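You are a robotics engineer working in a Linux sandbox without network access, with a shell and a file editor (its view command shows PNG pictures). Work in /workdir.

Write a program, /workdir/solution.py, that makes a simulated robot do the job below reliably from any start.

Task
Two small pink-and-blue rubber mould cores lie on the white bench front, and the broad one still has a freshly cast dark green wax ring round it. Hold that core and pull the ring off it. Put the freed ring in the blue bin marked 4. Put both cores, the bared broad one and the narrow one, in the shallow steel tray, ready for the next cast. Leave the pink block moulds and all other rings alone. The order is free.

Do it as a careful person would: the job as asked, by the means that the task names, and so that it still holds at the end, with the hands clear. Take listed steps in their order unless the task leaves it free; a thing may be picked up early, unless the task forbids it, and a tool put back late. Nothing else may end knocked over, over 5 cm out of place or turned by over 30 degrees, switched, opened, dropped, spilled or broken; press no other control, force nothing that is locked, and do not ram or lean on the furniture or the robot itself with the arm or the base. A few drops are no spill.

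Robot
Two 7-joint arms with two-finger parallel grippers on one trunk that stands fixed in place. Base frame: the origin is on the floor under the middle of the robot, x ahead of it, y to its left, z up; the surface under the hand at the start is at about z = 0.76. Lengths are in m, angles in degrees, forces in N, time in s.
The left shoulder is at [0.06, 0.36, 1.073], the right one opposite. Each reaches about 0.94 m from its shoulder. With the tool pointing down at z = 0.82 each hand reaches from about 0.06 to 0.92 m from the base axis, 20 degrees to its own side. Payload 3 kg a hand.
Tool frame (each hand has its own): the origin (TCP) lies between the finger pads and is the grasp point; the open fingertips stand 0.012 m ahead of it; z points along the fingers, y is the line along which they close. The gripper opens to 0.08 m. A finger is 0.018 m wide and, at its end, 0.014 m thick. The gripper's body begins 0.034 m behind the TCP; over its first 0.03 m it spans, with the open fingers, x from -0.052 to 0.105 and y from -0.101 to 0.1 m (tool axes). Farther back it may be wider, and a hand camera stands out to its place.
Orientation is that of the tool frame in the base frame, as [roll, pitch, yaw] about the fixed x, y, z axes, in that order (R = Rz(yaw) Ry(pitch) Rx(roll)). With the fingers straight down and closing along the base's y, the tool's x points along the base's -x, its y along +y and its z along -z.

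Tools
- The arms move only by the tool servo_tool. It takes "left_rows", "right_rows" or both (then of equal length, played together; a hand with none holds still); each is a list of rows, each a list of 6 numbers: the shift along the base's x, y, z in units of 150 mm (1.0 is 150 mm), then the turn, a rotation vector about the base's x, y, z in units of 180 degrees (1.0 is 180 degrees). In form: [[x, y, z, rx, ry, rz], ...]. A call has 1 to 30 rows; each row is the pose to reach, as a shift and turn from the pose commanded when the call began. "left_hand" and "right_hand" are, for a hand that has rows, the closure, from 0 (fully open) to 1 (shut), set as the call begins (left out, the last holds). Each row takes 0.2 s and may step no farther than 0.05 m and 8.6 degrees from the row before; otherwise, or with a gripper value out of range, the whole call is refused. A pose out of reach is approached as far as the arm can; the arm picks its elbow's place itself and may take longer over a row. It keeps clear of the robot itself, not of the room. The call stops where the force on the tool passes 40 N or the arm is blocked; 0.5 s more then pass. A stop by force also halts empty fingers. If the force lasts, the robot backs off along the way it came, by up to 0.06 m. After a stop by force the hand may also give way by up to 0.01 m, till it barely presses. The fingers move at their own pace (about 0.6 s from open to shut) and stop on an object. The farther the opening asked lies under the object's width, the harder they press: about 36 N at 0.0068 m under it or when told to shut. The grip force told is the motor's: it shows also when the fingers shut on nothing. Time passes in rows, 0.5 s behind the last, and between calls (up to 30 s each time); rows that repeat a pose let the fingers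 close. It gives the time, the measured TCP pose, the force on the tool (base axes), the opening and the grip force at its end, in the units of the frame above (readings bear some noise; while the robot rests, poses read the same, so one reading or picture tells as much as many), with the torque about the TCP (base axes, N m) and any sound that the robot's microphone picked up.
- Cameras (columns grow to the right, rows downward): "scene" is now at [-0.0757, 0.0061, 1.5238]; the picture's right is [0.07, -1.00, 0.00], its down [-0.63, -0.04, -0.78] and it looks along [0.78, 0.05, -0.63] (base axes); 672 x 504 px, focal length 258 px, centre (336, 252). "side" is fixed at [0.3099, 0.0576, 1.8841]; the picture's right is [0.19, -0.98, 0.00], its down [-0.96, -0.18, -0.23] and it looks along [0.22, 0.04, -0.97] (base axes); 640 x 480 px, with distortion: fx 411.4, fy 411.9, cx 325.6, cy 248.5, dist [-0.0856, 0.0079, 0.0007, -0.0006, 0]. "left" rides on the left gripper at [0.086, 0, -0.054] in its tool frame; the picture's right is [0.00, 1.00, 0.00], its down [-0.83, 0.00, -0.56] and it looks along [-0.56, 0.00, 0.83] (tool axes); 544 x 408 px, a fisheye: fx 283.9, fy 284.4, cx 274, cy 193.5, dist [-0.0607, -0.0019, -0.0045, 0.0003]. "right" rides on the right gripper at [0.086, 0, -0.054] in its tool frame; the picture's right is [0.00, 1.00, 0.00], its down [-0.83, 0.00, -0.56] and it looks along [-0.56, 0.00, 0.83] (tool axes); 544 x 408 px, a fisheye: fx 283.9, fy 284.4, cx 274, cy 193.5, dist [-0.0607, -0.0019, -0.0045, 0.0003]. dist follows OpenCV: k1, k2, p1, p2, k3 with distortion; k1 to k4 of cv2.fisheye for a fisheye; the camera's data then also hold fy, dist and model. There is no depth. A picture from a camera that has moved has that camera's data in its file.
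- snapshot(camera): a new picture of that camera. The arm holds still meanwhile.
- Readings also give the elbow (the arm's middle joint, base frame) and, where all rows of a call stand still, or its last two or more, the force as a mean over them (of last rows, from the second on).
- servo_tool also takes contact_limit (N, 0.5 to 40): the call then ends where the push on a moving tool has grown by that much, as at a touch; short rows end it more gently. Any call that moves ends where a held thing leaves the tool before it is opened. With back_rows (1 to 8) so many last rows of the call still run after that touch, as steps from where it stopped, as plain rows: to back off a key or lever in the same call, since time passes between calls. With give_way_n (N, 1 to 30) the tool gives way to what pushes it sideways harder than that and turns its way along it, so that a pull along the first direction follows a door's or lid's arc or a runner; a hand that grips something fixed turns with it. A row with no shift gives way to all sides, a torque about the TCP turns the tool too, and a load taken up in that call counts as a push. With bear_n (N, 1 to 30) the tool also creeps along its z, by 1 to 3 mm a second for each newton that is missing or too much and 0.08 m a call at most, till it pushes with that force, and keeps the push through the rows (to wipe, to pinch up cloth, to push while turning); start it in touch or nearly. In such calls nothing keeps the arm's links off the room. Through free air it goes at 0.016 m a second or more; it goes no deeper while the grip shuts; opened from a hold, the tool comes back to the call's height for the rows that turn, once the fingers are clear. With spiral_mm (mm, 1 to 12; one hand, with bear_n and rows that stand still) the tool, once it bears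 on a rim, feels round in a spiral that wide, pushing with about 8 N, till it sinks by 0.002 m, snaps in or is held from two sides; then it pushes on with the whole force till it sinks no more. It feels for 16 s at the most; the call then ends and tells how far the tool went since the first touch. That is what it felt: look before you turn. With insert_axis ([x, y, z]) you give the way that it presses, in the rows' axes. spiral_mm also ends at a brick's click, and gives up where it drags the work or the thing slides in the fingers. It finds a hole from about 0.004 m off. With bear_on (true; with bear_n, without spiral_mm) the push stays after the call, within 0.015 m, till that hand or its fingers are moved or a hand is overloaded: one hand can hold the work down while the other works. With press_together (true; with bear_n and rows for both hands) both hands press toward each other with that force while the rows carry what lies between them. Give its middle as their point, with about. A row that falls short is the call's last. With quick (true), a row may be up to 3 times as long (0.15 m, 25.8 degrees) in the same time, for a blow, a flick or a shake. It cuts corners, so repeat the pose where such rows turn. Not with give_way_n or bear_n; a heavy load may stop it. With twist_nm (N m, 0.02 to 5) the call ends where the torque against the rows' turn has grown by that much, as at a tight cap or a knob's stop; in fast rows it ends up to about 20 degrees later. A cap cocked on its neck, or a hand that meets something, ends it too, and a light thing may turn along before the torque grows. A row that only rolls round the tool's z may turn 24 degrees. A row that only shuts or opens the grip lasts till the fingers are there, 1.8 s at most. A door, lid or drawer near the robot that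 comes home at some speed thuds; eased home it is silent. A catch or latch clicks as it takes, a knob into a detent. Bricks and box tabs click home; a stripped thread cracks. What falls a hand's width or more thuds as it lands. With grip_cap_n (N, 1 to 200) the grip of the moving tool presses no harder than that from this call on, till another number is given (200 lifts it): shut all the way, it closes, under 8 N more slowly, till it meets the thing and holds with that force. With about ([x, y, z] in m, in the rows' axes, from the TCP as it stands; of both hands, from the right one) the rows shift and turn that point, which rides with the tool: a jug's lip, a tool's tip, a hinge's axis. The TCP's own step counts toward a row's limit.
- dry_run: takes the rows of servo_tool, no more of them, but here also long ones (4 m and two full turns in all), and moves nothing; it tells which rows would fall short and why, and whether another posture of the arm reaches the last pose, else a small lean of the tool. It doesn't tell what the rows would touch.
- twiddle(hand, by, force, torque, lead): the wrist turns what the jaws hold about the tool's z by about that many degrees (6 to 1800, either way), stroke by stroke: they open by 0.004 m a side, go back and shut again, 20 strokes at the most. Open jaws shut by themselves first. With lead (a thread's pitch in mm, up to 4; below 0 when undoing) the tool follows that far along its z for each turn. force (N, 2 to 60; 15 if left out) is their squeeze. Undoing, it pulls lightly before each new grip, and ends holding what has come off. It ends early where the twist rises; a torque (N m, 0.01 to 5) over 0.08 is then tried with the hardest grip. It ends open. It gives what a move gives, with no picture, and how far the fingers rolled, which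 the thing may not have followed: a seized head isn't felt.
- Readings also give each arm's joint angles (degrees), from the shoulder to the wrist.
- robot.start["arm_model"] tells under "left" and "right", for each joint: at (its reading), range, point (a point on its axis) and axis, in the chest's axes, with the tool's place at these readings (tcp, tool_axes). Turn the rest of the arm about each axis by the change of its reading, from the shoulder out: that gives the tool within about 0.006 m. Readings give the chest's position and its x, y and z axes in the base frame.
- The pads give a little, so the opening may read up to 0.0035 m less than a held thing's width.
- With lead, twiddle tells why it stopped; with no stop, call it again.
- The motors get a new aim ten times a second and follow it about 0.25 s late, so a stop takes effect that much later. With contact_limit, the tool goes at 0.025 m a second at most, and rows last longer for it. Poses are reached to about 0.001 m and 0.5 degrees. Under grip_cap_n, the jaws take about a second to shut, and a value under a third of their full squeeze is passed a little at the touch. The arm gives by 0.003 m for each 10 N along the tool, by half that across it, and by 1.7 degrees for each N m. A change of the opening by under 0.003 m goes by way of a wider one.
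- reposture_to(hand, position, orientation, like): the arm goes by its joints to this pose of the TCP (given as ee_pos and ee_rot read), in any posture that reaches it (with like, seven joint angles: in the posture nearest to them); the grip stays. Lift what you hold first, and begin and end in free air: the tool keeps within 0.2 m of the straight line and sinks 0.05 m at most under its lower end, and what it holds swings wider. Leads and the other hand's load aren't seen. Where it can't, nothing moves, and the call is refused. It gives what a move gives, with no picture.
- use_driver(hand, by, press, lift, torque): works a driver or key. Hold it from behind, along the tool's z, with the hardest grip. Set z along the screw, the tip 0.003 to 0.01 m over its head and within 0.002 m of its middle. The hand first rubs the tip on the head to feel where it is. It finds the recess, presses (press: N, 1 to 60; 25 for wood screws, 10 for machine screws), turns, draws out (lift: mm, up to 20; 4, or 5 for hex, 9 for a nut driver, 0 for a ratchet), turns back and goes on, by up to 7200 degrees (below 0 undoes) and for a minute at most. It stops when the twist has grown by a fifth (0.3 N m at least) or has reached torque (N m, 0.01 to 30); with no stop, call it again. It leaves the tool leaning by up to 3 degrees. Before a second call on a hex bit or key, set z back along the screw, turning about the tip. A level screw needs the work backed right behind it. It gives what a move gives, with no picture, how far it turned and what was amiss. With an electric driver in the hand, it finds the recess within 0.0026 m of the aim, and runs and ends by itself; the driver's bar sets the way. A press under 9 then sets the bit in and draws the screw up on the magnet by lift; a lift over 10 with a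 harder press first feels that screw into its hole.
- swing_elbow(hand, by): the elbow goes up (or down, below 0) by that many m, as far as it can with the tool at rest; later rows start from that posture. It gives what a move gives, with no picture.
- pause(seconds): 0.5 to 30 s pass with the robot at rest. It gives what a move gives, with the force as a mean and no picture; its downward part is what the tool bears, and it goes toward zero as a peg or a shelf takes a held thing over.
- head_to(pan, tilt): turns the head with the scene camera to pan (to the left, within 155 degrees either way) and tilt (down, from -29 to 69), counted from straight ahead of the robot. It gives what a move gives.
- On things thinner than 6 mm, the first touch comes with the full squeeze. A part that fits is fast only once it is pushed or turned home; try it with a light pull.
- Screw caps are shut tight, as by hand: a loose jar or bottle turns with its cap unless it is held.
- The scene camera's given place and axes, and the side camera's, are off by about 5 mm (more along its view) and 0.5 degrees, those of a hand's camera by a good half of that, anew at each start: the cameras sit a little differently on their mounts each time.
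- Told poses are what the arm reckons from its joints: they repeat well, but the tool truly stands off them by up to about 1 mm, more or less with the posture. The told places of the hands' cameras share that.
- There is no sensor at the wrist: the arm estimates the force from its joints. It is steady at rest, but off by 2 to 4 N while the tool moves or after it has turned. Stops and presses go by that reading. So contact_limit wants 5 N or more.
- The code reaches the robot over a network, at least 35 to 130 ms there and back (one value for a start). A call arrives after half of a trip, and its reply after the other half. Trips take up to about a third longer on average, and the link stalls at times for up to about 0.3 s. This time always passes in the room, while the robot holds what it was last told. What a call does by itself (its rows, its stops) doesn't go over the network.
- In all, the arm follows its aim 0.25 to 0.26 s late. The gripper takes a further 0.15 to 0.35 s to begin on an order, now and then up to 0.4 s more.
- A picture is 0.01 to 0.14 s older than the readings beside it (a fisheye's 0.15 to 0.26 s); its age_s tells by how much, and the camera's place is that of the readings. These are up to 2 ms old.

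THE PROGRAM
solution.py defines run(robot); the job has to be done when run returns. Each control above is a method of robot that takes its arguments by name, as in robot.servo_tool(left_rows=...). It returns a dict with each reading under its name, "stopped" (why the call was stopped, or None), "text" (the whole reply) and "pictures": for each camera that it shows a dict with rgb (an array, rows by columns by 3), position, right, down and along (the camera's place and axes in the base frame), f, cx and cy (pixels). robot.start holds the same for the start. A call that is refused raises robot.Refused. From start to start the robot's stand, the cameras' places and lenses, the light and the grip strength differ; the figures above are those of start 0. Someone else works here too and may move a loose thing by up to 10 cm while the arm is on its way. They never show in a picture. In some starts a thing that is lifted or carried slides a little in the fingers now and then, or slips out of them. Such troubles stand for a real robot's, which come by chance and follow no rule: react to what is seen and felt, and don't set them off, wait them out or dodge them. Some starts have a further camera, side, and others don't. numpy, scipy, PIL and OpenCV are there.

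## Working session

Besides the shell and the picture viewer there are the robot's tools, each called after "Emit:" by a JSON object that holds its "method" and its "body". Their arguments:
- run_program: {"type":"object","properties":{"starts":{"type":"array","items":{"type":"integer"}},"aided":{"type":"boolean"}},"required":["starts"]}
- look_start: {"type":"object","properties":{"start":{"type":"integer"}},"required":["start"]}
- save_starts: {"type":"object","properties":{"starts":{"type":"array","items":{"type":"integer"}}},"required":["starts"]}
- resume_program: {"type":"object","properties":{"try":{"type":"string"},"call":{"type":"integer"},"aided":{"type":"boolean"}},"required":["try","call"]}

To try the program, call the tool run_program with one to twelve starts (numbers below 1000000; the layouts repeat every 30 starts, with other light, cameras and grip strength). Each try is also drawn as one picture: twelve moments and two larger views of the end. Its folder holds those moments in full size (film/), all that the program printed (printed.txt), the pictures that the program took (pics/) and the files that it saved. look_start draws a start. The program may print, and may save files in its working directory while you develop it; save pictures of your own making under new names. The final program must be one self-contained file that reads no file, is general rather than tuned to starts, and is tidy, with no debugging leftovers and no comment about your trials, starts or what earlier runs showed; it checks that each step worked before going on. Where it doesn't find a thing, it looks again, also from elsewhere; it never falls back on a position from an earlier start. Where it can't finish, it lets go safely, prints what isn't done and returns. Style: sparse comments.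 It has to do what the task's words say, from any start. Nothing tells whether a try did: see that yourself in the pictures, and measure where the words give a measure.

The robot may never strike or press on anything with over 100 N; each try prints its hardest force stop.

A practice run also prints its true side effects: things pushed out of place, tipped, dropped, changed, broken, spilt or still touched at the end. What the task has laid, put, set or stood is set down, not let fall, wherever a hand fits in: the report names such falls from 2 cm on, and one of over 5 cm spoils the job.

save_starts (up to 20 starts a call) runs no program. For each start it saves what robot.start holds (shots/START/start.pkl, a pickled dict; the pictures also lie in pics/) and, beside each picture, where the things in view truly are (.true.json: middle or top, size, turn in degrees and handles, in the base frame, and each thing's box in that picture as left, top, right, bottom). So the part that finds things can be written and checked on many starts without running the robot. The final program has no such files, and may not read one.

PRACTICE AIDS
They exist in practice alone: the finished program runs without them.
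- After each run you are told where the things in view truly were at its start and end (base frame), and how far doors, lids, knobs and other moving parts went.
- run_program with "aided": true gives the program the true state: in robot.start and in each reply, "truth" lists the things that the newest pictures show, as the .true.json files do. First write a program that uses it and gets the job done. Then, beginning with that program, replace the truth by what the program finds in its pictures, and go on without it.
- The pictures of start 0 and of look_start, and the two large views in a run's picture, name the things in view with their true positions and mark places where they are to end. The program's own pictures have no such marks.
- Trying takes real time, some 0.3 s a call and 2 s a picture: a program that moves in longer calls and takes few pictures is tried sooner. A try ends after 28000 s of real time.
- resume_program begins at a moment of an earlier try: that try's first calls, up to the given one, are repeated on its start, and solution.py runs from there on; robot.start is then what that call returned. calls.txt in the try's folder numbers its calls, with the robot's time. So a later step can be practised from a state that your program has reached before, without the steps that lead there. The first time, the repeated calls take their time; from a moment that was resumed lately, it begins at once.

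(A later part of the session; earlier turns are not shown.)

View /workdir/v/m_side.png

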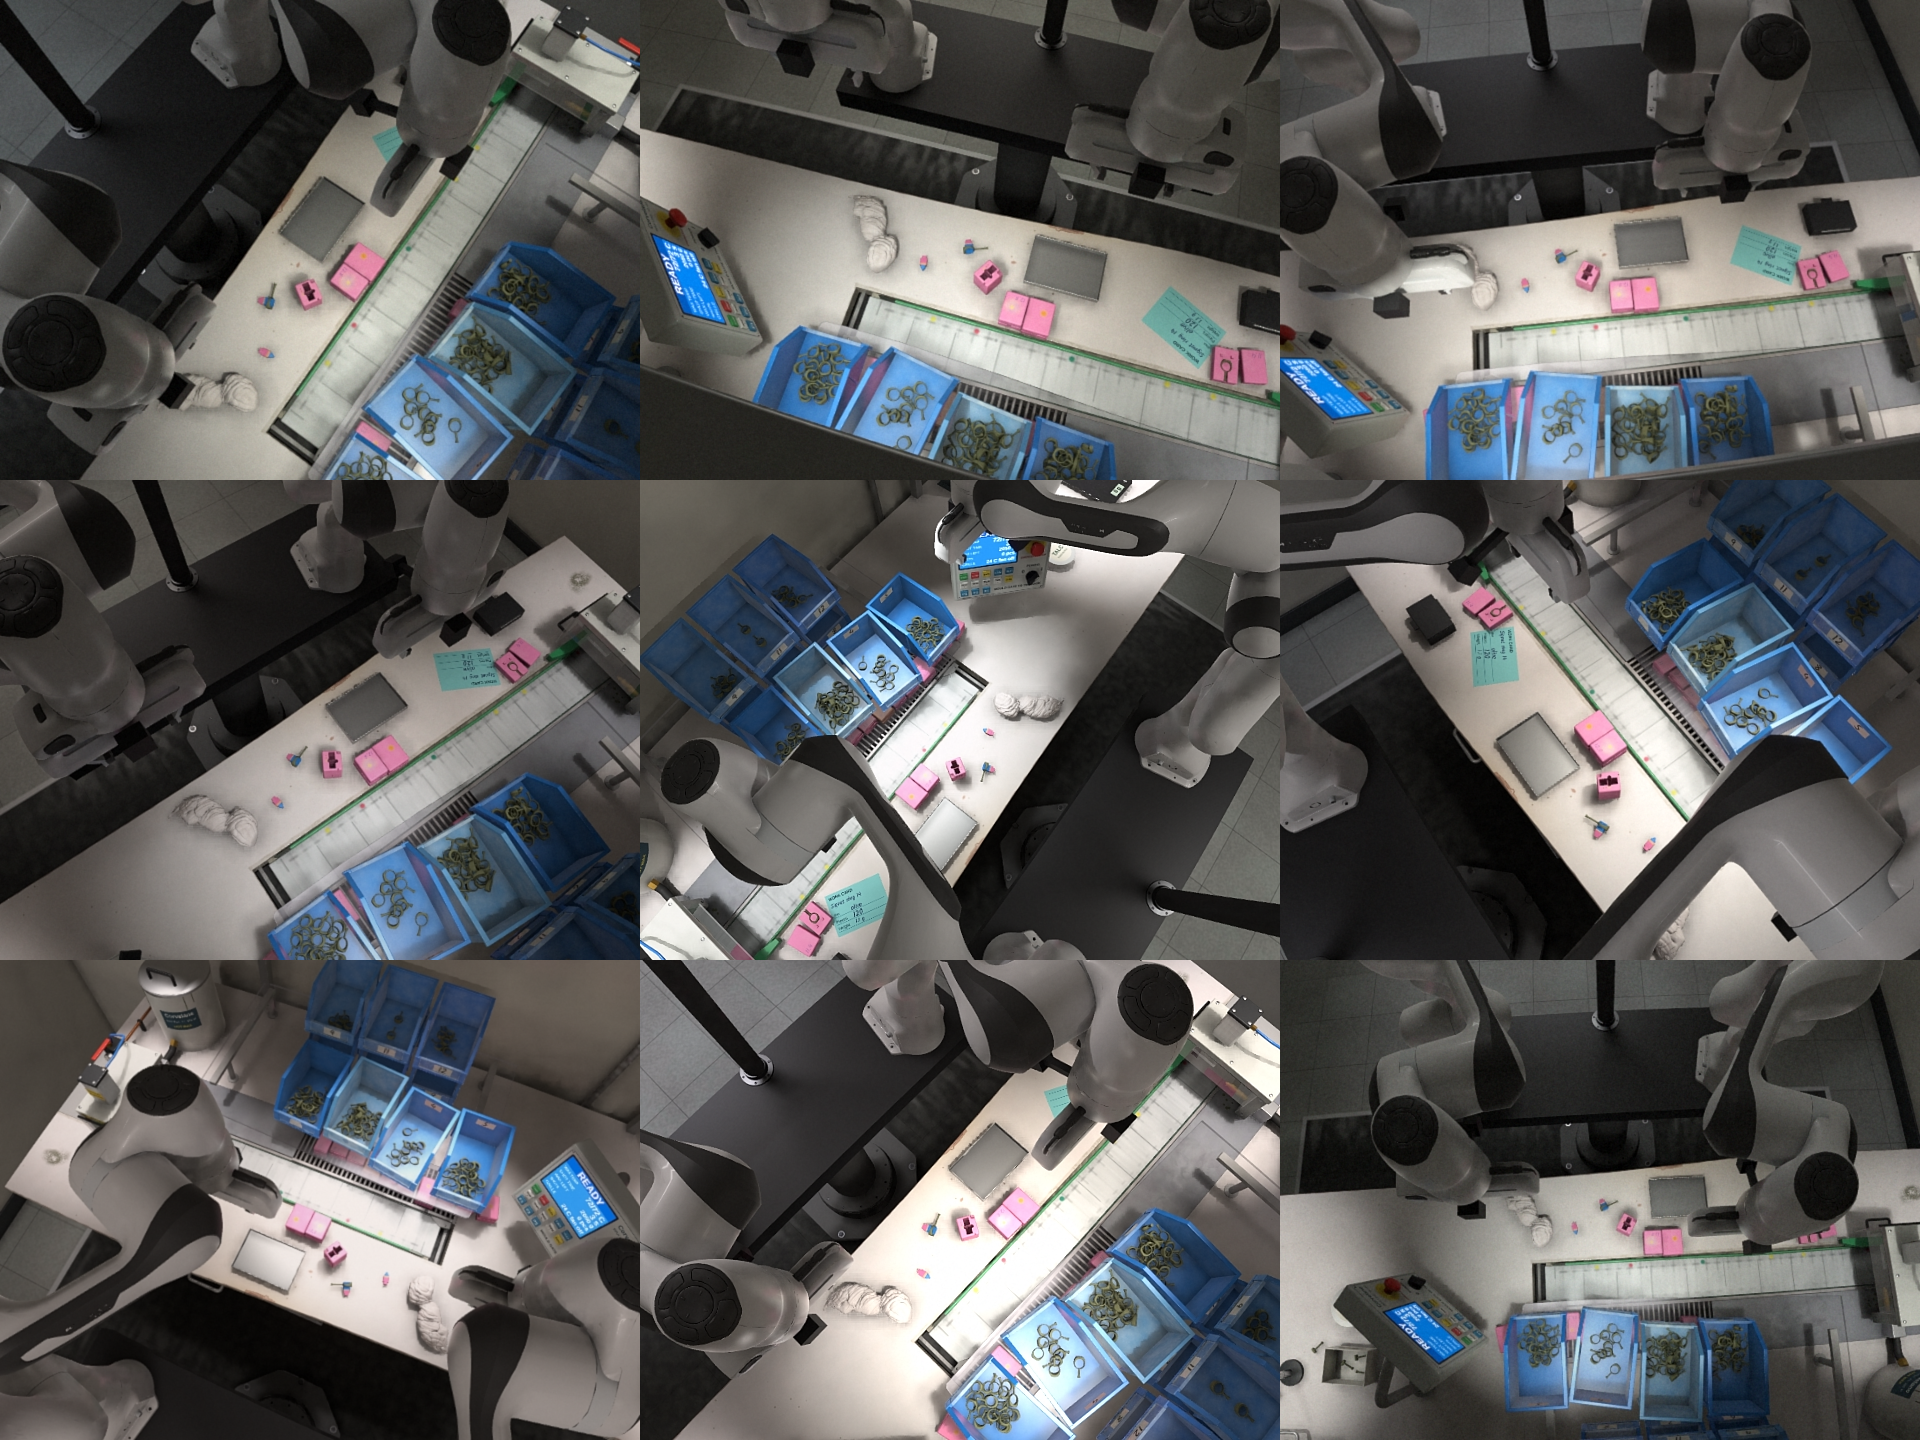

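View /workdir/v/m_scene.png

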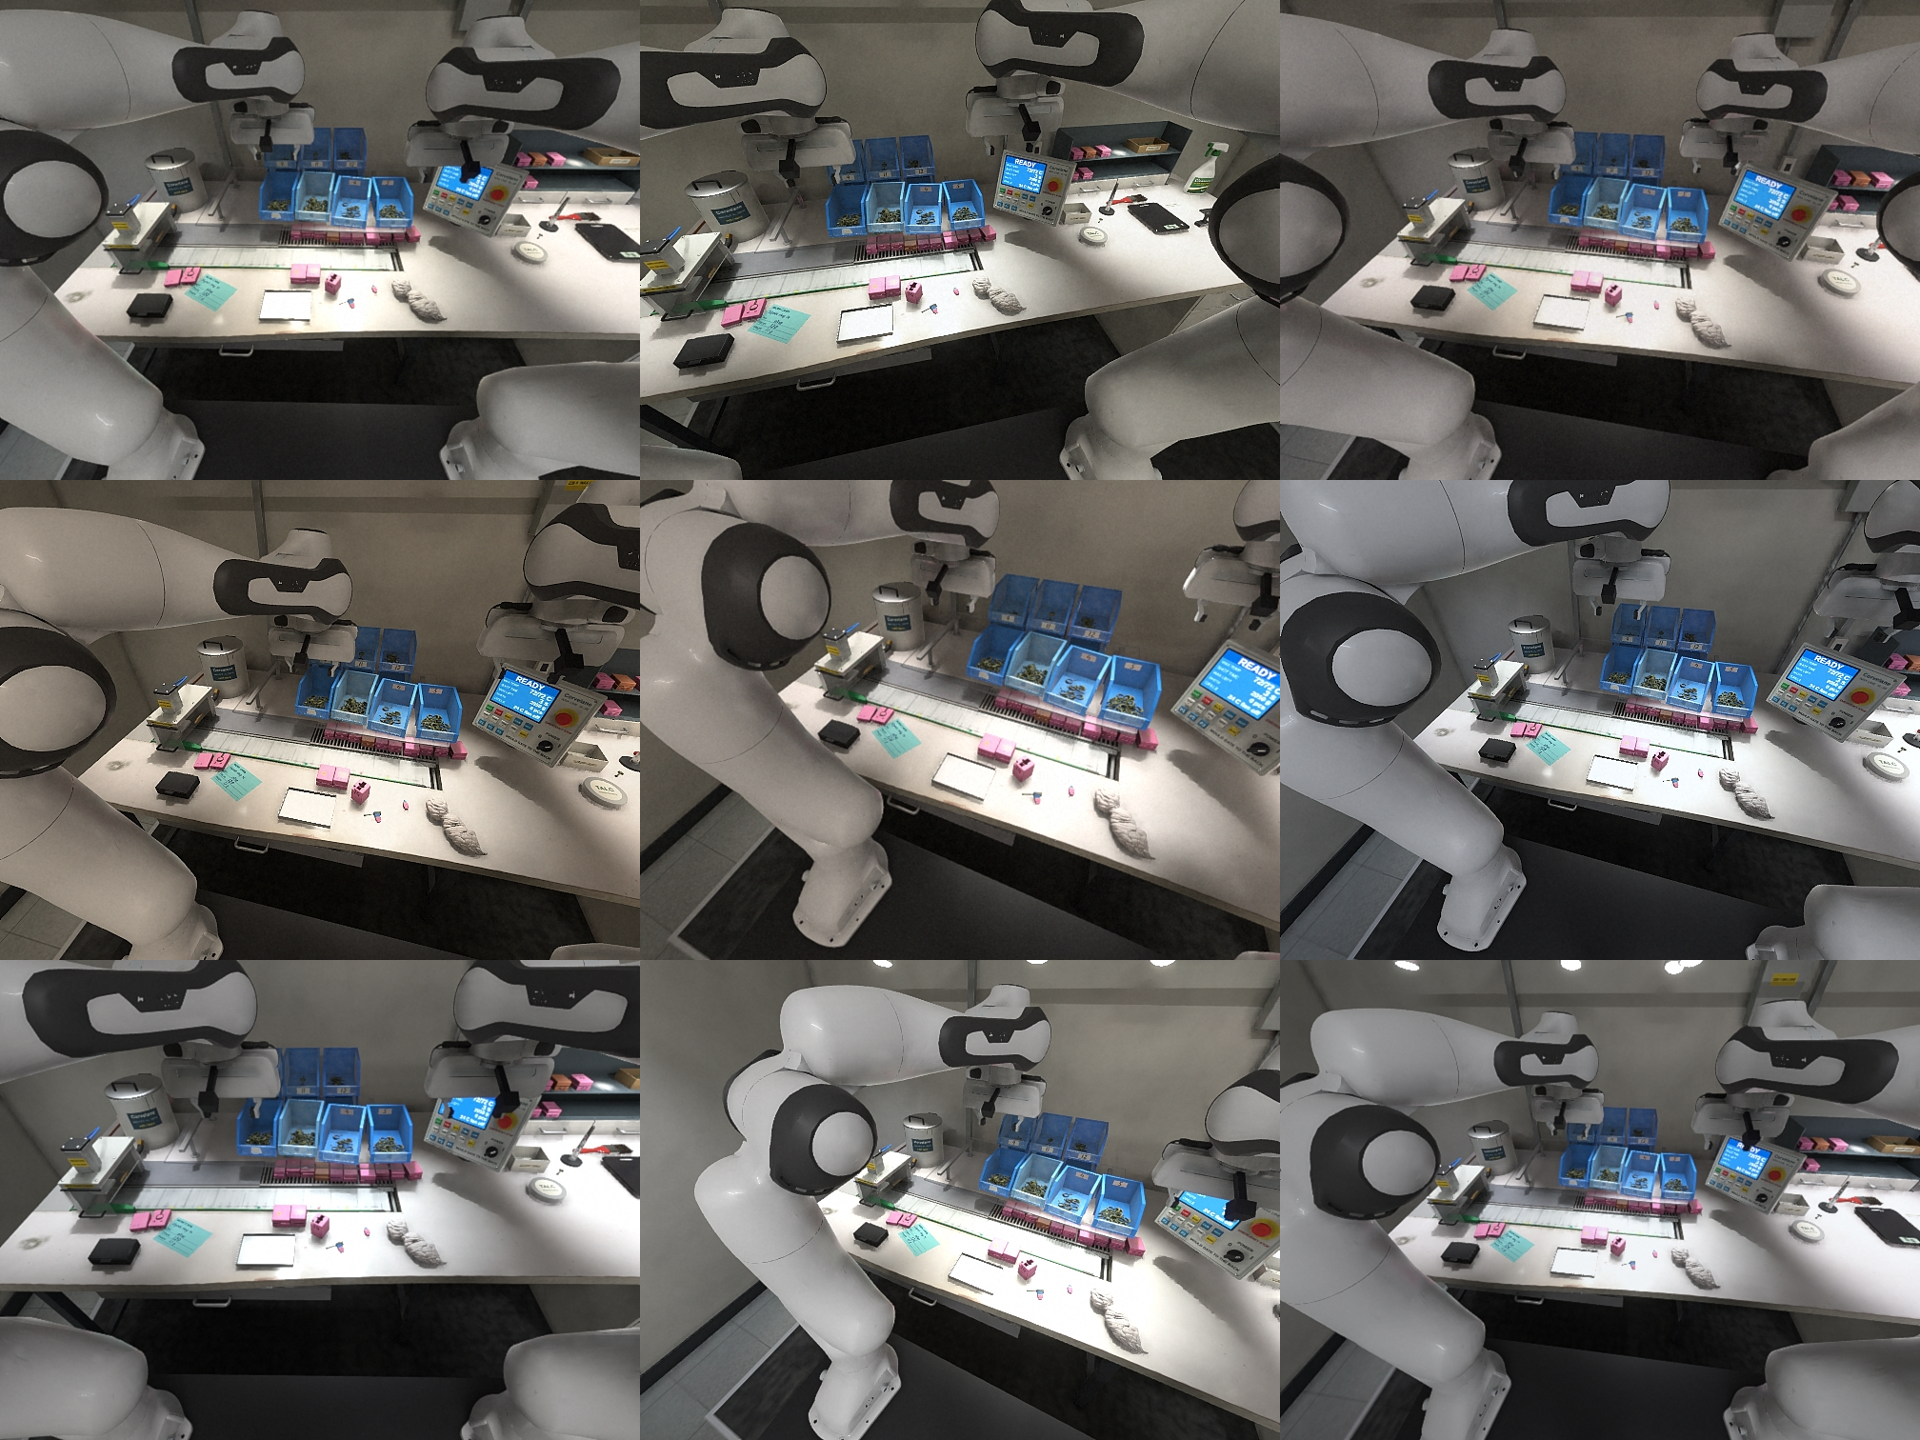

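```bash
cd /workdir; cat > tl.py <<'E'
import json,glob,pickle,sys
for s in sorted(int(x.split('/')[1]) for x in glob.glob('shots/*')):
    if s<20: continue
    T={}
    for f in glob.glob(f'shots/{s}/pics/*.true.json'):
        for t in json.load(open(f))['things']: T[t['name']]=t
    d=pickle.load(open(f'shots/{s}/start.pkl','rb'))
    o=[s,len(d['pictures'])]
    for n in ['broad mould core','narrow mould core','steel ring tray','parts bin marked four']:
        t=T.get(n)
        if t: o+=[t.get('centre',t.get('top')),t['yaw']]
    print(*o, d['pictures']['left']['f'], d['pictures']['right']['f'], d['pictures']['scene']['f'])
E
python3 tl.py; python3 - <<'E'
import json,glob
T={}
for f in glob.glob('/workdir/shots/4/pics/*.true.json'):
    for t in json.load(open(f))['things']: T[t['name']]=t
for n in ['mould top', 'power switch', 'wax ring']: print(T[n])
import pickle,numpy as np
from scipy.spatial.transform import Rotation as R
for s in range(12):
    d=pickle.load(open(f'/workdir/shots/{s}/start.pkl','rb'))
    for h in ['left','right']:
        p=d['pictures'][h]; M=R.from_euler('xyz',d[h+'_ee_rot'],degrees=True).as_matrix()
        print(s,h,(M.T@(p['position']-d[h+'_ee_pos'])).round(4),(M.T@p['along']).round(3),(M.T@p['right']).round(3),p['f'],p['cx'],p['cy'],p['rgb'].shape,p.get('model'))
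E
```

```text
20 4 [0.498, -0.042, 0.769] 22.0 [0.562, -0.124, 0.766] -79.0 [0.49, 0.17, 0.763] -90.0 [0.88, -0.059, 0.864] -100.0 283.9 283.9 271.1
21 4 [0.448, 0.008, 0.769] 22.0 [0.512, -0.074, 0.766] -79.0 [0.44, 0.22, 0.763] -90.0 [0.83, -0.008, 0.864] -100.0 283.9 283.9 283.1
22 4 [0.448, -0.042, 0.769] 22.0 [0.512, -0.124, 0.766] -79.0 [0.44, 0.17, 0.763] -90.0 [0.83, -0.059, 0.864] -100.0 283.9 283.9 279.5
23 4 [0.498, -0.042, 0.769] 22.0 [0.562, -0.124, 0.766] -79.0 [0.49, 0.17, 0.763] -90.0 [0.88, -0.059, 0.864] -100.0 283.9 283.9 276.1
24 4 [0.448, 0.008, 0.769] 22.0 [0.512, -0.074, 0.766] -79.0 [0.44, 0.22, 0.763] -90.0 [0.83, -0.008, 0.864] -100.0 283.9 283.9 344.5
25 4 [0.448, -0.042, 0.769] 22.0 [0.512, -0.124, 0.766] -79.0 [0.44, 0.17, 0.763] -90.0 [0.83, -0.059, 0.864] -100.0 283.9 283.9 333.4
26 4 [0.448, 0.008, 0.769] 22.0 [0.512, -0.074, 0.766] -79.0 [0.44, 0.22, 0.763] -90.0 [0.83, -0.008, 0.864] -100.0 283.9 283.9 320.2
27 4 [0.448, -0.042, 0.769] 22.0 [0.512, -0.124, 0.766] -79.0 [0.44, 0.17, 0.763] -90.0 [0.83, -0.059, 0.864] -100.0 283.9 283.9 255.7
28 4 [0.448, -0.042, 0.769] 22.0 [0.512, -0.124, 0.766] -79.0 [0.44, 0.17, 0.763] -90.0 [0.83, -0.059, 0.864] -100.0 283.9 283.9 303.6
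29 4 [0.448, -0.042, 0.769] 22.0 [0.512, -0.124, 0.766] -79.0 [0.44, 0.17, 0.763] -90.0 [0.83, -0.059, 0.864] -100.0 283.9 283.9 306.7
130 4 [0.398, 0.008, 0.769] 22.0 [0.462, -0.074, 0.766] -79.0 [0.39, 0.22, 0.763] -90.0 [0.78, -0.009, 0.864] -100.0 283.9 283.9 344.2
231 4 [0.448, 0.008, 0.769] 22.0 [0.512, -0.074, 0.766] -79.0 [0.44, 0.22, 0.763] -90.0 [0.83, -0.008, 0.864] -100.0 283.9 283.9 262.6
332 4 [0.498, -0.042, 0.769] 22.0 [0.562, -0.124, 0.766] -79.0 [0.49, 0.17, 0.763] -90.0 [0.88, -0.059, 0.864] -100.0 283.9 283.9 297.1
433 4 [0.448, 0.008, 0.769] 22.0 [0.512, -0.074, 0.766] -79.0 [0.44, 0.22, 0.763] -90.0 [0.83, -0.008, 0.864] -100.0 283.9 283.9 343.9
534 4 [0.448, 0.008, 0.769] 22.0 [0.512, -0.074, 0.766] -79.0 [0.44, 0.22, 0.763] -90.0 [0.83, -0.008, 0.864] -100.0 283.9 283.9 289.5
10035 4 [0.398, 0.008, 0.769] 22.0 [0.462, -0.074, 0.766] -79.0 [0.39, 0.22, 0.763] -90.0 [0.78, -0.008, 0.864] -100.0 283.9 283.9 311.1
20036 4 [0.448, 0.008, 0.769] 22.0 [0.512, -0.074, 0.766] -79.0 [0.44, 0.22, 0.763] -90.0 [0.83, -0.008, 0.864] -100.0 283.9 283.9 341.3
30037 4 [0.498, -0.042, 0.769] 22.0 [0.562, -0.124, 0.766] -79.0 [0.49, 0.17, 0.763] -90.0 [0.88, -0.058, 0.864] -100.0 283.9 283.9 297.3
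40038 4 [0.448, 0.008, 0.769] 22.0 [0.512, -0.074, 0.766] -79.0 [0.44, 0.22, 0.763] -90.0 [0.83, -0.009, 0.864] -100.0 283.9 283.9 335.1
999999 4 [0.448, -0.042, 0.769] 22.0 [0.512, -0.124, 0.766] -79.0 [0.44, 0.17, 0.763] -90.0 [0.83, -0.059, 0.864] -100.0 283.9 283.9 296.9
{'name': 'mould top', 'centre': [0.565, 0.085, 0.789], 'size': [0.048, 0.064, 0.022], 'yaw': -91.0, 'tilt': 0, 'foot_top_z': [0.778, 0.8], 'box': [203, 77, 237, 117]}
{'name': 'power switch', 'centre': [0.645, -0.478, 0.964], 'handles': [[0.641, -0.474, 0.965]], 'moves': 'turns', 'axis': [0.73, -0.65, -0.21], 'pivot': [0.651, -0.484, 0.962], 'now': 90.0, 'shut_open': [0.0, 90.0], 'box': [-15, 188, -4, 203]}
{'name': 'wax ring', 'centre': [0.823, 0.228, 0.896], 'size': [0.023, 0.041, 0.011], 'yaw': -16.0, 'tilt': 4, 'foot_top_z': [0.889, 0.903], 'box': [292, 250, 312, 260]}
0 left [ 0.0856  0.0007 -0.0543] [-0.561 -0.     0.828] [0. 1. 0.] 283.9 274.0 193.5 (408, 544, 3) fisheye
0 right [ 0.0853  0.0004 -0.0536] [-0.561 -0.     0.828] [-0.001  1.    -0.   ] 283.9 274.0 193.5 (408, 544, 3) fisheye
1 left [ 0.0855  0.0004 -0.0545] [-0.563  0.001  0.826] [0.001 1.    0.   ] 283.9 274.0 193.5 (408, 544, 3) fisheye
1 right [ 0.0856 -0.0003 -0.0537] [-0.562 -0.     0.827] [0.    1.    0.001] 283.9 274.0 193.5 (408, 544, 3) fisheye
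2 left [ 0.087   0.     -0.0545] [-0.562  0.001  0.828] [ 0.001  1.    -0.001] 283.9 274.0 193.5 (408, 544, 3) fisheye
2 right [ 0.0869  0.0006 -0.0537] [-0.563  0.     0.827] [0.001 1.    0.   ] 283.9 274.0 193.5 (408, 544, 3) fisheye
3 left [ 0.0854  0.0003 -0.0544] [-0.563  0.002  0.826] [ 0.002  1.    -0.001] 283.9 274.0 193.5 (408, 544, 3) fisheye
3 right [ 0.0855  0.0002 -0.0537] [-0.564  0.002  0.826] [ 0.001  1.    -0.002] 283.9 274.0 193.5 (408, 544, 3) fisheye
4 left [ 0.0859  0.0008 -0.0541] [-0.563  0.     0.827] [0.001 1.    0.   ] 283.9 274.0 193.5 (408, 544, 3) fisheye
4 right [ 0.0857  0.0005 -0.0541] [-0.562  0.001  0.828] [ 0.001  1.    -0.   ] 283.9 274.0 193.5 (408, 544, 3) fisheye
5 left [ 0.0857 -0.0006 -0.0543] [-0.563  0.     0.827] [-0.001  1.    -0.001] 283.9 274.0 193.5 (408, 544, 3) fisheye
5 right [ 0.0858 -0.0003 -0.0539] [-0.562 -0.     0.827] [-0.001  1.    -0.   ] 283.9 274.0 193.5 (408, 544, 3) fisheye
6 left [ 0.0867  0.0002 -0.0543] [-0.563 -0.001  0.827] [-0.002  1.    -0.   ] 283.9 274.0 193.5 (408, 544, 3) fisheye
6 right [ 0.0862  0.0005 -0.0537] [-0.562 -0.001  0.827] [-0.001  1.    -0.   ] 283.9 274.0 193.5 (408, 544, 3) fisheye
7 left [ 0.0859  0.001  -0.0541] [-0.563 -0.001  0.826] [-0.     1.     0.001] 283.9 274.0 193.5 (408, 544, 3) fisheye
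7 right [ 0.0857  0.0002 -0.0536] [-0.562  0.     0.827] [-0.  1. -0.] 283.9 274.0 193.5 (408, 544, 3) fisheye
8 left [ 0.0857 -0.0006 -0.0544] [-0.563 -0.001  0.826] [-0.     1.     0.001] 283.9 274.0 193.5 (408, 544, 3) fisheye
8 right [ 0.086  -0.001  -0.0537] [-0.563 -0.001  0.827] [-0.     1.     0.001] 283.9 274.0 193.5 (408, 544, 3) fisheye
9 left [ 0.0853 -0.0004 -0.0543] [-0.562  0.     0.827] [0.002 1.    0.001] 283.9 274.0 193.5 (408, 544, 3) fisheye
9 right [ 0.086  -0.0006 -0.0538] [-0.563 -0.     0.826] [0.001 1.    0.001] 283.9 274.0 193.5 (408, 544, 3) fisheye
10 left [ 0.0855  0.0007 -0.0544] [-0.562 -0.001  0.827] [0.    1.    0.001] 283.9 274.0 193.5 (408, 544, 3) fisheye
10 right [ 0.0852  0.0003 -0.0536] [-0.562 -0.001  0.827] [0.    1.    0.001] 283.9 274.0 193.5 (408, 544, 3) fisheye
11 left [ 0.0868 -0.0007 -0.0543] [-0.563 -0.     0.827] [-0.  1. -0.] 283.9 274.0 193.5 (408, 544, 3) fisheye
11 right [ 0.087  -0.0002 -0.0538] [-0.564 -0.001  0.826] [-0.  1.  0.] 283.9 274.0 193.5 (408, 544, 3) fisheye
```

```bash
cd /workdir; cat > lib0.py <<'E'
import numpy as np, cv2, pickle, time
from scipy.spatial.transform import Rotation as Rot
CAM_P = np.array([0.086, 0, -0.054])
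CAM_A = np.array([-0.562, 0, 0.827])
def unit(v):
    v = np.asarray(v, float); return v / np.linalg.norm(v)
def frame(z, y):
    z = unit(z); y = np.asarray(y, float); y = unit(y - z * (y @ z))
    return np.column_stack([np.cross(y, z), y, z])
def rot(axis, deg):
    return Rot.from_rotvec(unit(axis) * np.radians(deg)).as_matrix()
X, Y, Z = np.eye(3)
DOWN = frame(-Z, Y)
class B:
    def __init__(s, robot):
        s.r = robot; s.last = robot.start; s.n = 0
    def call(s, name, **k):
        o = getattr(s.r, name)(**k)
        if 'left_ee_pos' in o: s.last = o
        return o
    def pose(s, h):
        return np.array(s.last[h + '_ee_pos'], float), Rot.from_euler('xyz', s.last[h + '_ee_rot'], degrees=True).as_matrix()
    def rows(s, h, p, R, step=0.04, turn=8):
        p0, R0 = s.pose(h)
        d = np.asarray(p) - p0; rv = Rot.from_matrix(R @ R0.T).as_rotvec()
        n = max(1, int(np.ceil(np.linalg.norm(d) / step)), int(np.ceil(np.degrees(np.linalg.norm(rv)) / turn)))
        return [[float(x) for x in np.r_[d / 0.15, rv / np.pi] * (i + 1) / n] for i in range(n)]
    def move(s, h, p, R=None, step=0.04, turn=8, grip=None, **k):
        if R is None: R = s.pose(h)[1]
        while True:
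            rows = s.rows(h, p, R, step, turn)
            kk = dict(k); kk[h + '_rows'] = rows[:30]
            if grip is not None: kk[h + '_hand'] = grip
            o = s.call('servo_tool', **kk)
            if len(rows) <= 30 or o['stopped']: break
        p1, R1 = s.pose(h)
        print('move', h, np.round(p, 4), 'err mm', np.round((p1 - p) * 1000, 1), 'deg', round(np.degrees(Rot.from_matrix(R @ R1.T).magnitude()), 1), o['stopped'], 'F', o[h + '_force'], 'w', o[h + '_gripper_width'], o[h + '_finger_force'], 'q', o[h + '_joint angles'], 't', o['clock'])
        return o
    def grip(s, h, g, n=1, **k):
        o = s.call('servo_tool', **{h + '_rows': [[0] * 6] * n, h + '_hand': g}, **k)
        print('grip', h, g, o[h + '_gripper_width'], o[h + '_finger_force'], o[h + '_force'], o['stopped'])
        return o
    def snap(s, cam, name=None):
        o = s.call('snapshot', camera=cam)
        pic = o['pictures'][cam]
        if name: pickle.dump(o, open(name + '.pkl', 'wb'))
        return o
    def view(s, h, target, R, dist):
        c = np.asarray(target) - R @ CAM_A * dist
        return s.move(h, c - R @ CAM_P, R)
def truth(o):
    t = o.get('truth')
    if isinstance(t, dict): t = t.get('things', t)
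    return {x['name']: x for x in t}
def show(o):
    try:
        for n, x in truth(o).items():
            if 'core' in n or 'fresh' in n: print('   T', {k: v for k, v in x.items() if k != 'box'})
    except Exception as e: print('no truth', e)
E
cat > e1.py <<'E'
def run(robot):
    b = B(robot)
    print(type(robot.start['truth']), str(robot.start['truth'])[:1500])
    T = truth(robot.start)
    c = np.array(T['broad mould core']['centre']); n = np.array(T['narrow mould core']['centre'])
    o = b.move('left', [0.4, 0.4, 1.15], DOWN)
    print(o['text'], list(o), list(o['pictures']))
    Rv = rot(Y, 34.2) @ DOWN
    b.view('right', c + [0.02, 0, 0], Rv, 0.35); b.snap('right', 'a0')
    b.view('right', c, Rv, 0.16); b.snap('right', 'a1')
    b.view('right', c, Rv, 0.135); b.snap('right', 'a2')
    for i, yaw in enumerate([0, 45, 90, 135]):
        R = rot(Z, yaw) @ DOWN
        b.move('right', c + [0, 0, 0.06] - R[:, 0] * 0.03, R); b.snap('right', 'b%d' % i)
    b.move('right', c + [0, 0, 0.06], DOWN)
    for i, yaw in enumerate([-45, -90]):
        R = rot(Z, yaw) @ DOWN
        b.move('right', c + [0, 0, 0.06] - R[:, 0] * 0.03, R); b.snap('right', 'b%d' % (i + 4))
    b.move('right', n + [0.03, 0, 0.06], DOWN); b.snap('right', 'n0')
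    b.view('right', n, Rv, 0.135); b.snap('right', 'n1')
    b.move('right', [0.55, -0.05, 1.05], DOWN)
    t = np.array(T['parts bin marked four']['top'])
    b.move('right', t + [-0.1, 0, 0.2], DOWN); b.snap('right', 'c0')
    b.move('right', t + [-0.1, 0, 0.15], rot(Y, -25) @ DOWN); o = b.snap('right', 'c1')
    print(o['text'], list(o))
    b.move('right', t + [-0.3, 0, 0.1], rot(Y, -45) @ DOWN); o = b.snap('right', 'c2')
    b.move('right', [0.45, -0.25, 1.15], DOWN)
    b.view('left', T['steel ring tray']['top'], Rv, 0.25); b.snap('left', 't0')
    b.view('left', T['steel ring tray']['top'], DOWN, 0.18); b.snap('left', 't1')
E
cat lib0.py e1.py > solution.py
```

```text
(no output)
```

Emit:
{"method": "run_program", "body": {"starts": [0], "aided": true}}

```text
start 0: the program ran to its end; ended at 41 s after 36 calls; force stops 1, the hardest at 52 N; side effects: none; picture: runs/003_start0/film.png
truly, at the start (base frame, m): broad mould core middle [0.398, 0.008, 0.769], turned 22.0 degrees; freshly cast wax ring middle [0.402, 0.024, 0.772], turned 22.0 degrees; parts bin marked four top [0.78, -0.008, 0.864], turned -100.0 degrees; steel ring tray top [0.39, 0.22, 0.763], turned -90.0 degrees; narrow mould core middle [0.462, -0.074, 0.766], turned -79.0 degrees; start key middle [0.726, -0.303, 0.989], slid to -0.0 (shut 0.0, open 0.002); stop key middle [0.706, -0.325, 0.989], slid to -0.0 (shut 0.0, open 0.002); back key middle [0.686, -0.347, 0.989], slid to -0.0 (shut 0.0, open 0.002); temp plus key middle [0.721, -0.299, 0.963], slid to -0.0 (shut 0.0, open 0.002); temp minus key middle [0.702, -0.321, 0.963], slid to -0.0 (shut 0.0, open 0.002); fan key middle [0.667, -0.368, 0.989], slid to -0.0 (shut 0.0, open 0.002); time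 plus key middle [0.682, -0.343, 0.963], slid to -0.0 (shut 0.0, open 0.002); emergency stop middle [0.605, -0.437, 1.057], slid to 0.0 (shut 0.0, open 0.007); heat key middle [0.647, -0.39, 0.989], slid to -0.0 (shut 0.0, open 0.002); first program key middle [0.717, -0.295, 0.936], slid to -0.0 (shut 0.0, open 0.002); time minus key middle [0.662, -0.365, 0.963], slid to -0.0 (shut 0.0, open 0.002)
truly, at the end (base frame, m): broad mould core middle [0.398, 0.008, 0.769], turned 22.0 degrees; freshly cast wax ring middle [0.402, 0.024, 0.772], turned 22.0 degrees; parts bin marked four top [0.78, -0.008, 0.864], turned -100.0 degrees; steel ring tray top [0.39, 0.22, 0.763], turned -90.0 degrees; narrow mould core middle [0.462, -0.074, 0.766], turned -79.0 degrees; steel ring tray middle [0.39, 0.22, 0.768], turned -90.0 degrees; mould top middle [0.516, 0.188, 0.786], turned -91.0 degrees; ring mould middle [0.516, 0.188, 0.77], turned -91.0 degrees; mould top middle [0.515, 0.135, 0.789], turned -91.0 degrees; ring mould middle [0.515, 0.135, 0.77], turned -91.0 degrees; core mould middle [0.463, 0.068, 0.789], turned -124.0 degrees; shallow bench drawer middle [0.422, 0.377, 0.662], slid to 0.0 (shut 0.0, open 0.155); emergency stop middle [0.605, -0.437, 1.057], slid to 0.0 (shut 0.0, open 0.007); heat key middle [0.647, -0.39, 0.989], slid to -0.0 (shut 0.0, open 0.002); work card middle [0.445, 0.486, 0.76], its own corners [[0.434, 0.576, 0.76], [0.364, 0.445, 0.761], [0.457, 0.396, 0.76], [0.526, 0.527, 0.76]], 100% lying open; fan key middle [0.667, -0.368, 0.989], slid to -0.0 (shut 0.0, open 0.002)
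truly, parts that move: start key slides from 0 (shut) to 2 (open) mm: -0 at the start, -0 to -0 on the way, -0 at the end; stop key slides from 0 (shut) to 2 (open) mm: -0 at the start, -0 to -0 on the way, -0 at the end; back key slides from 0 (shut) to 2 (open) mm: -0 at the start, -0 to -0 on the way, -0 at the end; temp plus key slides from 0 (shut) to 2 (open) mm: -0 at the start, -0 to -0 on the way, -0 at the end; temp minus key slides from 0 (shut) to 2 (open) mm: -0 at the start, -0 to -0 on the way, -0 at the end; fan key slides from 0 (shut) to 2 (open) mm: -0 at the start, -0 to -0 on the way, -0 at the end; time plus key slides from 0 (shut) to 2 (open) mm: -0 at the start, -0 to -0 on the way, -0 at the end; emergency stop slides from 0 (shut) to 7 (open) mm: 0 at the start, 0 to 0 on the way, 0 at the end
.4
move right [0.428 0.008 0.829] err mm [0.1 0.7 1.2] deg 0.6 None F [0.5, 0.8, 4.4] w 0.08 0.0 q [39.4, 20.0, 5.3, 133.3, -4.6, 26.5, 48.8] t 9.0
move right [0.4192 0.0292 0.829 ] err mm [-0.  -1.2 -1.6] deg 0.9 None F [1.4, 1.1, 2.3] w 0.08 0.0 q [33.0, 22.0, 13.3, 131.0, -12.1, 28.4, 11.1] t 10.9
move right [0.398 0.038 0.829] err mm [-0.3  0.3 -0.2] deg 0.1 None F [2.0, 1.8, 4.3] w 0.08 0.2 q [25.2, 22.2, 22.8, 132.3, -17.8, 28.4, -27.8] t 12.8
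move right [0.3768 0.0292 0.829 ] err mm [-0.1 -0.1  0.1] deg 0.2 None F [2.2, 1.3, 4.4] w 0.08 0.0 q [16.5, 21.5, 31.6, 135.9, -24.5, 27.8, -66.8] t 14.7
move right [0.398 0.008 0.829] err mm [ 0.4 -0.1 -0.2] deg 0.3 None F [0.6, 1.1, 3.2] w 0.08 0.1 q [39.2, 17.8, 7.6, 137.4, -5.2, 24.9, 51.3] t 18.7
move right [ 0.4192 -0.0132  0.829 ] err mm [0.2 0.1 0. ] deg 0.2 None F [-2.3, 0.3, -0.9] w 0.08 0.1 q [44.9, 17.7, -0.9, 137.2, 0.7, 25.3, 88.6] t 20.5
move right [ 0.398 -0.022  0.829] err mm [ 0.2 -0.1  0.5] deg 0.1 None F [-1.8, 0.4, -3.8] w 0.08 0.0 q [80.1, 18.3, -31.9, 140.7, 22.6, 25.4, 119.0] t 22.3
move right [ 0.492 -0.074  0.826] err mm [-1.2  0.8 -0.6] deg 0.4 None F [-0.7, 1.2, 1.0] w 0.08 0.2 q [49.7, 21.0, -14.8, 133.5, 11.4, 26.6, 25.2] t 25.4
move right [ 0.5028 -0.074   0.808 ] err mm [ 0.4 -0.9  0.7] deg 0.3 None F [-0.8, 0.7, 1.5] w 0.08 0.0 q [36.7, 36.7, -9.8, 105.5, 22.1, 71.4, 13.9] t 27.1
move right [ 0.55 -0.05  1.05] err mm [-0.2  0.  -0.6] deg 0.1 None F [0.4, 1.2, 1.5] w 0.08 0.0 q [45.1, 6.8, -13.2, 113.5, 1.7, 60.0, 31.1] t 29.2
move right [ 0.68  -0.008  1.064] err mm [0.3 0.4 0. ] deg 0.3 None F [0.0, 1.6, 0.2] w 0.08 0.0 q [40.7, 32.0, -15.2, 75.2, 8.2, 73.9, 25.7] t 30.5
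move right [ 0.68  -0.008  1.014] err mm [ 0.2 -0.1  0.3] deg 0.1 None F [1.3, 0.7, 0.6] w 0.08 0.1 q [50.8, 24.0, -21.8, 103.7, -8.0, 32.6, 38.3] t 31.9
taken ['stopped', 'text', 'taken', 'truth', 'pictures']
move right [ 0.48  -0.008  0.964] err mm [-0.7 -0.5  0. ] deg 0.2 None F [0.8, -0.3, -1.5] w 0.08 0.0 q [88.0, 4.5, -46.5, 137.7, -83.4, 25.5, 116.7] t 33.8
move right [ 0.45 -0.25  1.15] err mm [-0.2  0.8 -0.3] deg 0.3 None F [-0.4, 0.6, 0.9] w 0.08 0.0 q [82.0, -48.8, -49.7, 132.3, -34.8, 85.3, 47.5] t 36.0
move left [0.4308 0.22   0.92  ] err mm [-1.   1.2 -0.5] deg 0.2 None F [1.5, -0.3, 0.4] w 0.08 0.1 q [8.9, 6.9, 7.5, 132.5, 8.9, 73.9, 11.6] t 38.9
move left [0.3748 0.22   0.8579] err mm [ 0.5 -0.4  0.8] deg 0.3 None F [1.3, 0.1, 0.5] w 0.08 0.0 q [12.2, -6.8, 13.0, 166.1, 4.1, 20.7, 21.6] t 40.5
```

```bash
cd /workdir/runs/003_start0; ls . pics film; cut -c1-330 printed.txt | head -40; cat calls.txt | cut -c1-200 | head -12
```

```text
.:
a0.pkl
a1.pkl
a2.pkl
b0.pkl
b1.pkl
b2.pkl
b3.pkl
b4.pkl
b5.pkl
c0.pkl
c1.pkl
c2.pkl
calls.txt
film
film.png
n0.pkl
n1.pkl
pics
printed.txt
solution.py
t0.pkl
t1.pkl

film:
00_0s.png
01_6s.png
02_6s.png
03_13s.png
04_19s.png
05_19s.png
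06_25s.png
07_25s.png
08_31s.png
09_36s.png
10_36s.png
11_41s.png

pics:
000_left.json
000_left.png
000_right.json
000_right.png
000_scene.json
000_scene.png
000_side.json
000_side.png
003_right.json
003_right.png
006_right.json
006_right.png
008_right.json
008_right.png
010_right.json
010_right.png
012_right.json
012_right.png
015_right.json
015_right.png
017_right.json
017_right.png
021_right.json
021_right.png
023_right.json
023_right.png
026_right.json
026_right.png
028_right.json
028_right.png
032_right.json
032_right.png
034_right.json
034_right.png
036_right.json
036_right.png
040_left.json
040_left.png
042_left.json
042_left.png
<class 'list'> [{'name': 'broad mould core', 'centre': [0.398, 0.008, 0.769], 'size': [0.012, 0.018, 0.032], 'yaw': 22.0, 'tilt': 74, 'foot_top_z': [0.759, 0.779]}, {'name': 'freshly cast wax ring', 'centre': [0.402, 0.024, 0.772], 'size': [0.023, 0.053, 0.011], 'yaw': 22.0, 'tilt': 74, 'foot_top_z': [0.759, 0.784]}, {'name': 'p
move left [0.4  0.4  1.15] err mm [ 0.6 -0.3 -0.2] deg 0.1 None F [0.6, -1.8, -1.0] w 0.08 0.2 q [-0.8, -39.6, -4.7, 143.4, -3.1, 76.2, -3.6] t 2.6
clock: 2.6
left_ee_pos: [0.4006, 0.3997, 1.1498]
left_ee_rot: [-180.0, -0.1, -180.0]
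left_force: [0.6, -1.8, -1.0]
left_moment: [0.38, 0.22, 0.02]
left_gripper_width: 0.08
left_finger_force: 0.2
left_joint angles: [-0.8, -39.6, -4.7, 143.4, -3.1, 76.2, -3.6]
left_elbow: [-0.078, 0.365, 1.3689]
right_ee_pos: [0.62, -0.151, 1.227]
right_ee_rot: [180.0, 0.0, 180.0]
right_force: [-1.2, 0.3, 0.6]
right_moment: [-0.1, 0.0, -0.02]
right_gripper_width: 0.08
right_finger_force: 0.0
right_joint angles: [15.3, 7.2, 5.7, 86.5, -0.7, 86.3, 21.0]
right_elbow: [0.1751, -0.32, 1.376]
left joints allow a turn about the tool's z of: [260.0, -190.0]
chest position: [-0.0001, -0.0002, 1.0729]
chest axes: [[1.0, 0.0, 0.0], [0.0, 1.0, 0.0], [0.0, 0.0, 1.0]]
head pan, tilt: [3.9, 38.8] ['stopped', 'text', 'clock', 'left_ee_pos', 'left_ee_rot', 'left_force', 'left_moment', 'left_gripper_width', 'left_finger_force', 'left_joint angles', 'left_elbow', 'right_ee_pos', 'right_ee_rot', 'right_force', 'right_moment', 'right_gripper_width', 'right_finger_force', 'right_joint angles', 'right
move right [0.4588 0.008  1.026 ] err mm [-0.2  0.6  0.3] deg 0.1 None F [-0.2, 2.1, 1.7] w 0.08 0.3 q [23.2, 18.9, 14.0, 99.7, 15.5, 90.0, 33.7] t 4.7
move right [0.4388 0.008  0.836 ] err mm [-0.5  0.  -0.9] deg 0.1 None F [-0.8, 1.1, 2.4] w 0.08 0.0 q [25.2, 32.5, 13.5, 109.7, 14.5, 66.9, 29.3] t 6.3
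move right [0.4388 0.008  0.811 ] err mm [ 2.3  0.8 20. ] deg 2.3 stopped in row 1 (right hand): the force on the tool passed its limit at 52 N (the readings are from after the stop); the commanded pose is now the measured one F [-1.2, 1.7, 3.8] w 0.08 0.1 q [24.3, 33.0, 14.1, 109.9, 15.4, 65.6, 27.0] t 7.4
move right [0.428 0.008 0.829] err mm [0.1 0.7 1.2] deg 0.6 None F [0.5, 0.8, 4.4] w 0.08 0.0 q [39.4, 20.0, 5.3, 133.3, -4.6, 26.5, 48.8] t 9.0
move right [0.4192 0.0292 0.829 ] err mm [-0.  -1.2 -1.6] deg 0.9 None F [1.4, 1.1, 2.3] w 0.08 0.0 q [33.0, 22.0, 13.3, 131.0, -12.1, 28.4, 11.1] t 10.9
move right [0.398 0.038 0.829] err mm [-0.3  0.3 -0.2] deg 0.1 None F [2.0, 1.8, 4.3] w 0.08 0.2 q [25.2, 22.2, 22.8, 132.3, -17.8, 28.4, -27.8] t 12.8
move right [0.3768 0.0292 0.829 ] err mm [-0.1 -0.1  0.1] deg 0.2 None F [2.2, 1.3, 4.4] w 0.08 0.0 q [16.5, 21.5, 31.6, 135.9, -24.5, 27.8, -66.8] t 14.7
move right [0.398 0.008 0.829] err mm [ 0.4 -0.1 -0.2] deg 0.3 None F [0.6, 1.1, 3.2] w 0.08 0.1 q [39.2, 17.8, 7.6, 137.4, -5.2, 24.9, 51.3] t 18.7
move right [ 0.4192 -0.0132  0.829 ] err mm [0.2 0.1 0. ] deg 0.2 None F [-2.3, 0.3, -0.9] w 0.08 0.1 q [44.9, 17.7, -0.9, 137.2, 0.7, 25.3, 88.6] t 20.5
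move right [ 0.398 -0.022  0.829] err mm [ 0.2 -0.1  0.5] deg 0.1 None F [-1.8, 0.4, -3.8] w 0.08 0.0 q [80.1, 18.3, -31.9, 140.7, 22.6, 25.4, 119.0] t 22.3
move right [ 0.492 -0.074  0.826] err mm [-1.2  0.8 -0.6] deg 0.4 None F [-0.7, 1.2, 1.0] w 0.08 0.2 q [49.7, 21.0, -14.8, 133.5, 11.4, 26.6, 25.2] t 25.4
move right [ 0.5028 -0.074   0.808 ] err mm [ 0.4 -0.9  0.7] deg 0.3 None F [-0.8, 0.7, 1.5] w 0.08 0.0 q [36.7, 36.7, -9.8, 105.5, 22.1, 71.4, 13.9] t 27.1
move right [ 0.55 -0.05  1.05] err mm [-0.2  0.  -0.6] deg 0.1 None F [0.4, 1.2, 1.5] w 0.08 0.0 q [45.1, 6.8, -13.2, 113.5, 1.7, 60.0, 31.1] t 29.2
move right [ 0.68  -0.008  1.064] err mm [0.3 0.4 0. ] deg 0.3 None F [0.0, 1.6, 0.2] w 0.08 0.0 q [40.7, 32.0, -15.2, 75.2, 8.2, 73.9, 25.7] t 30.5
move right [ 0.68  -0.008  1.014] err mm [ 0.2 -0.1  0.3] deg 0.1 None F [1.3, 0.7, 0.6] w 0.08 0.1 q [50.8, 24.0, -21.8, 103.7, -8.0, 32.6, 38.3] t 31.9
taken ['stopped', 'text', 'taken', 'truth', 'pictures']
move right [ 0.48  -0.008  0.964] err mm [-0.7 -0.5  0. ] deg 0.2 None F [0.8, -0.3, -1.5] w 0.08 0.0 q [88.0, 4.5, -46.5, 137.7, -83.4, 25.5, 116.7] t 33.8
1 2.6 s servo_tool
2 4.7 s servo_tool
3 4.8 s snapshot
4 6.3 s servo_tool
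5 6.4 s snapshot
6 7.4 s servo_tool
7 7.5 s snapshot
8 9.0 s servo_tool
9 9.1 s snapshot
10 10.9 s servo_tool
11 10.9 s snapshot
12 12.8 s servo_tool
```

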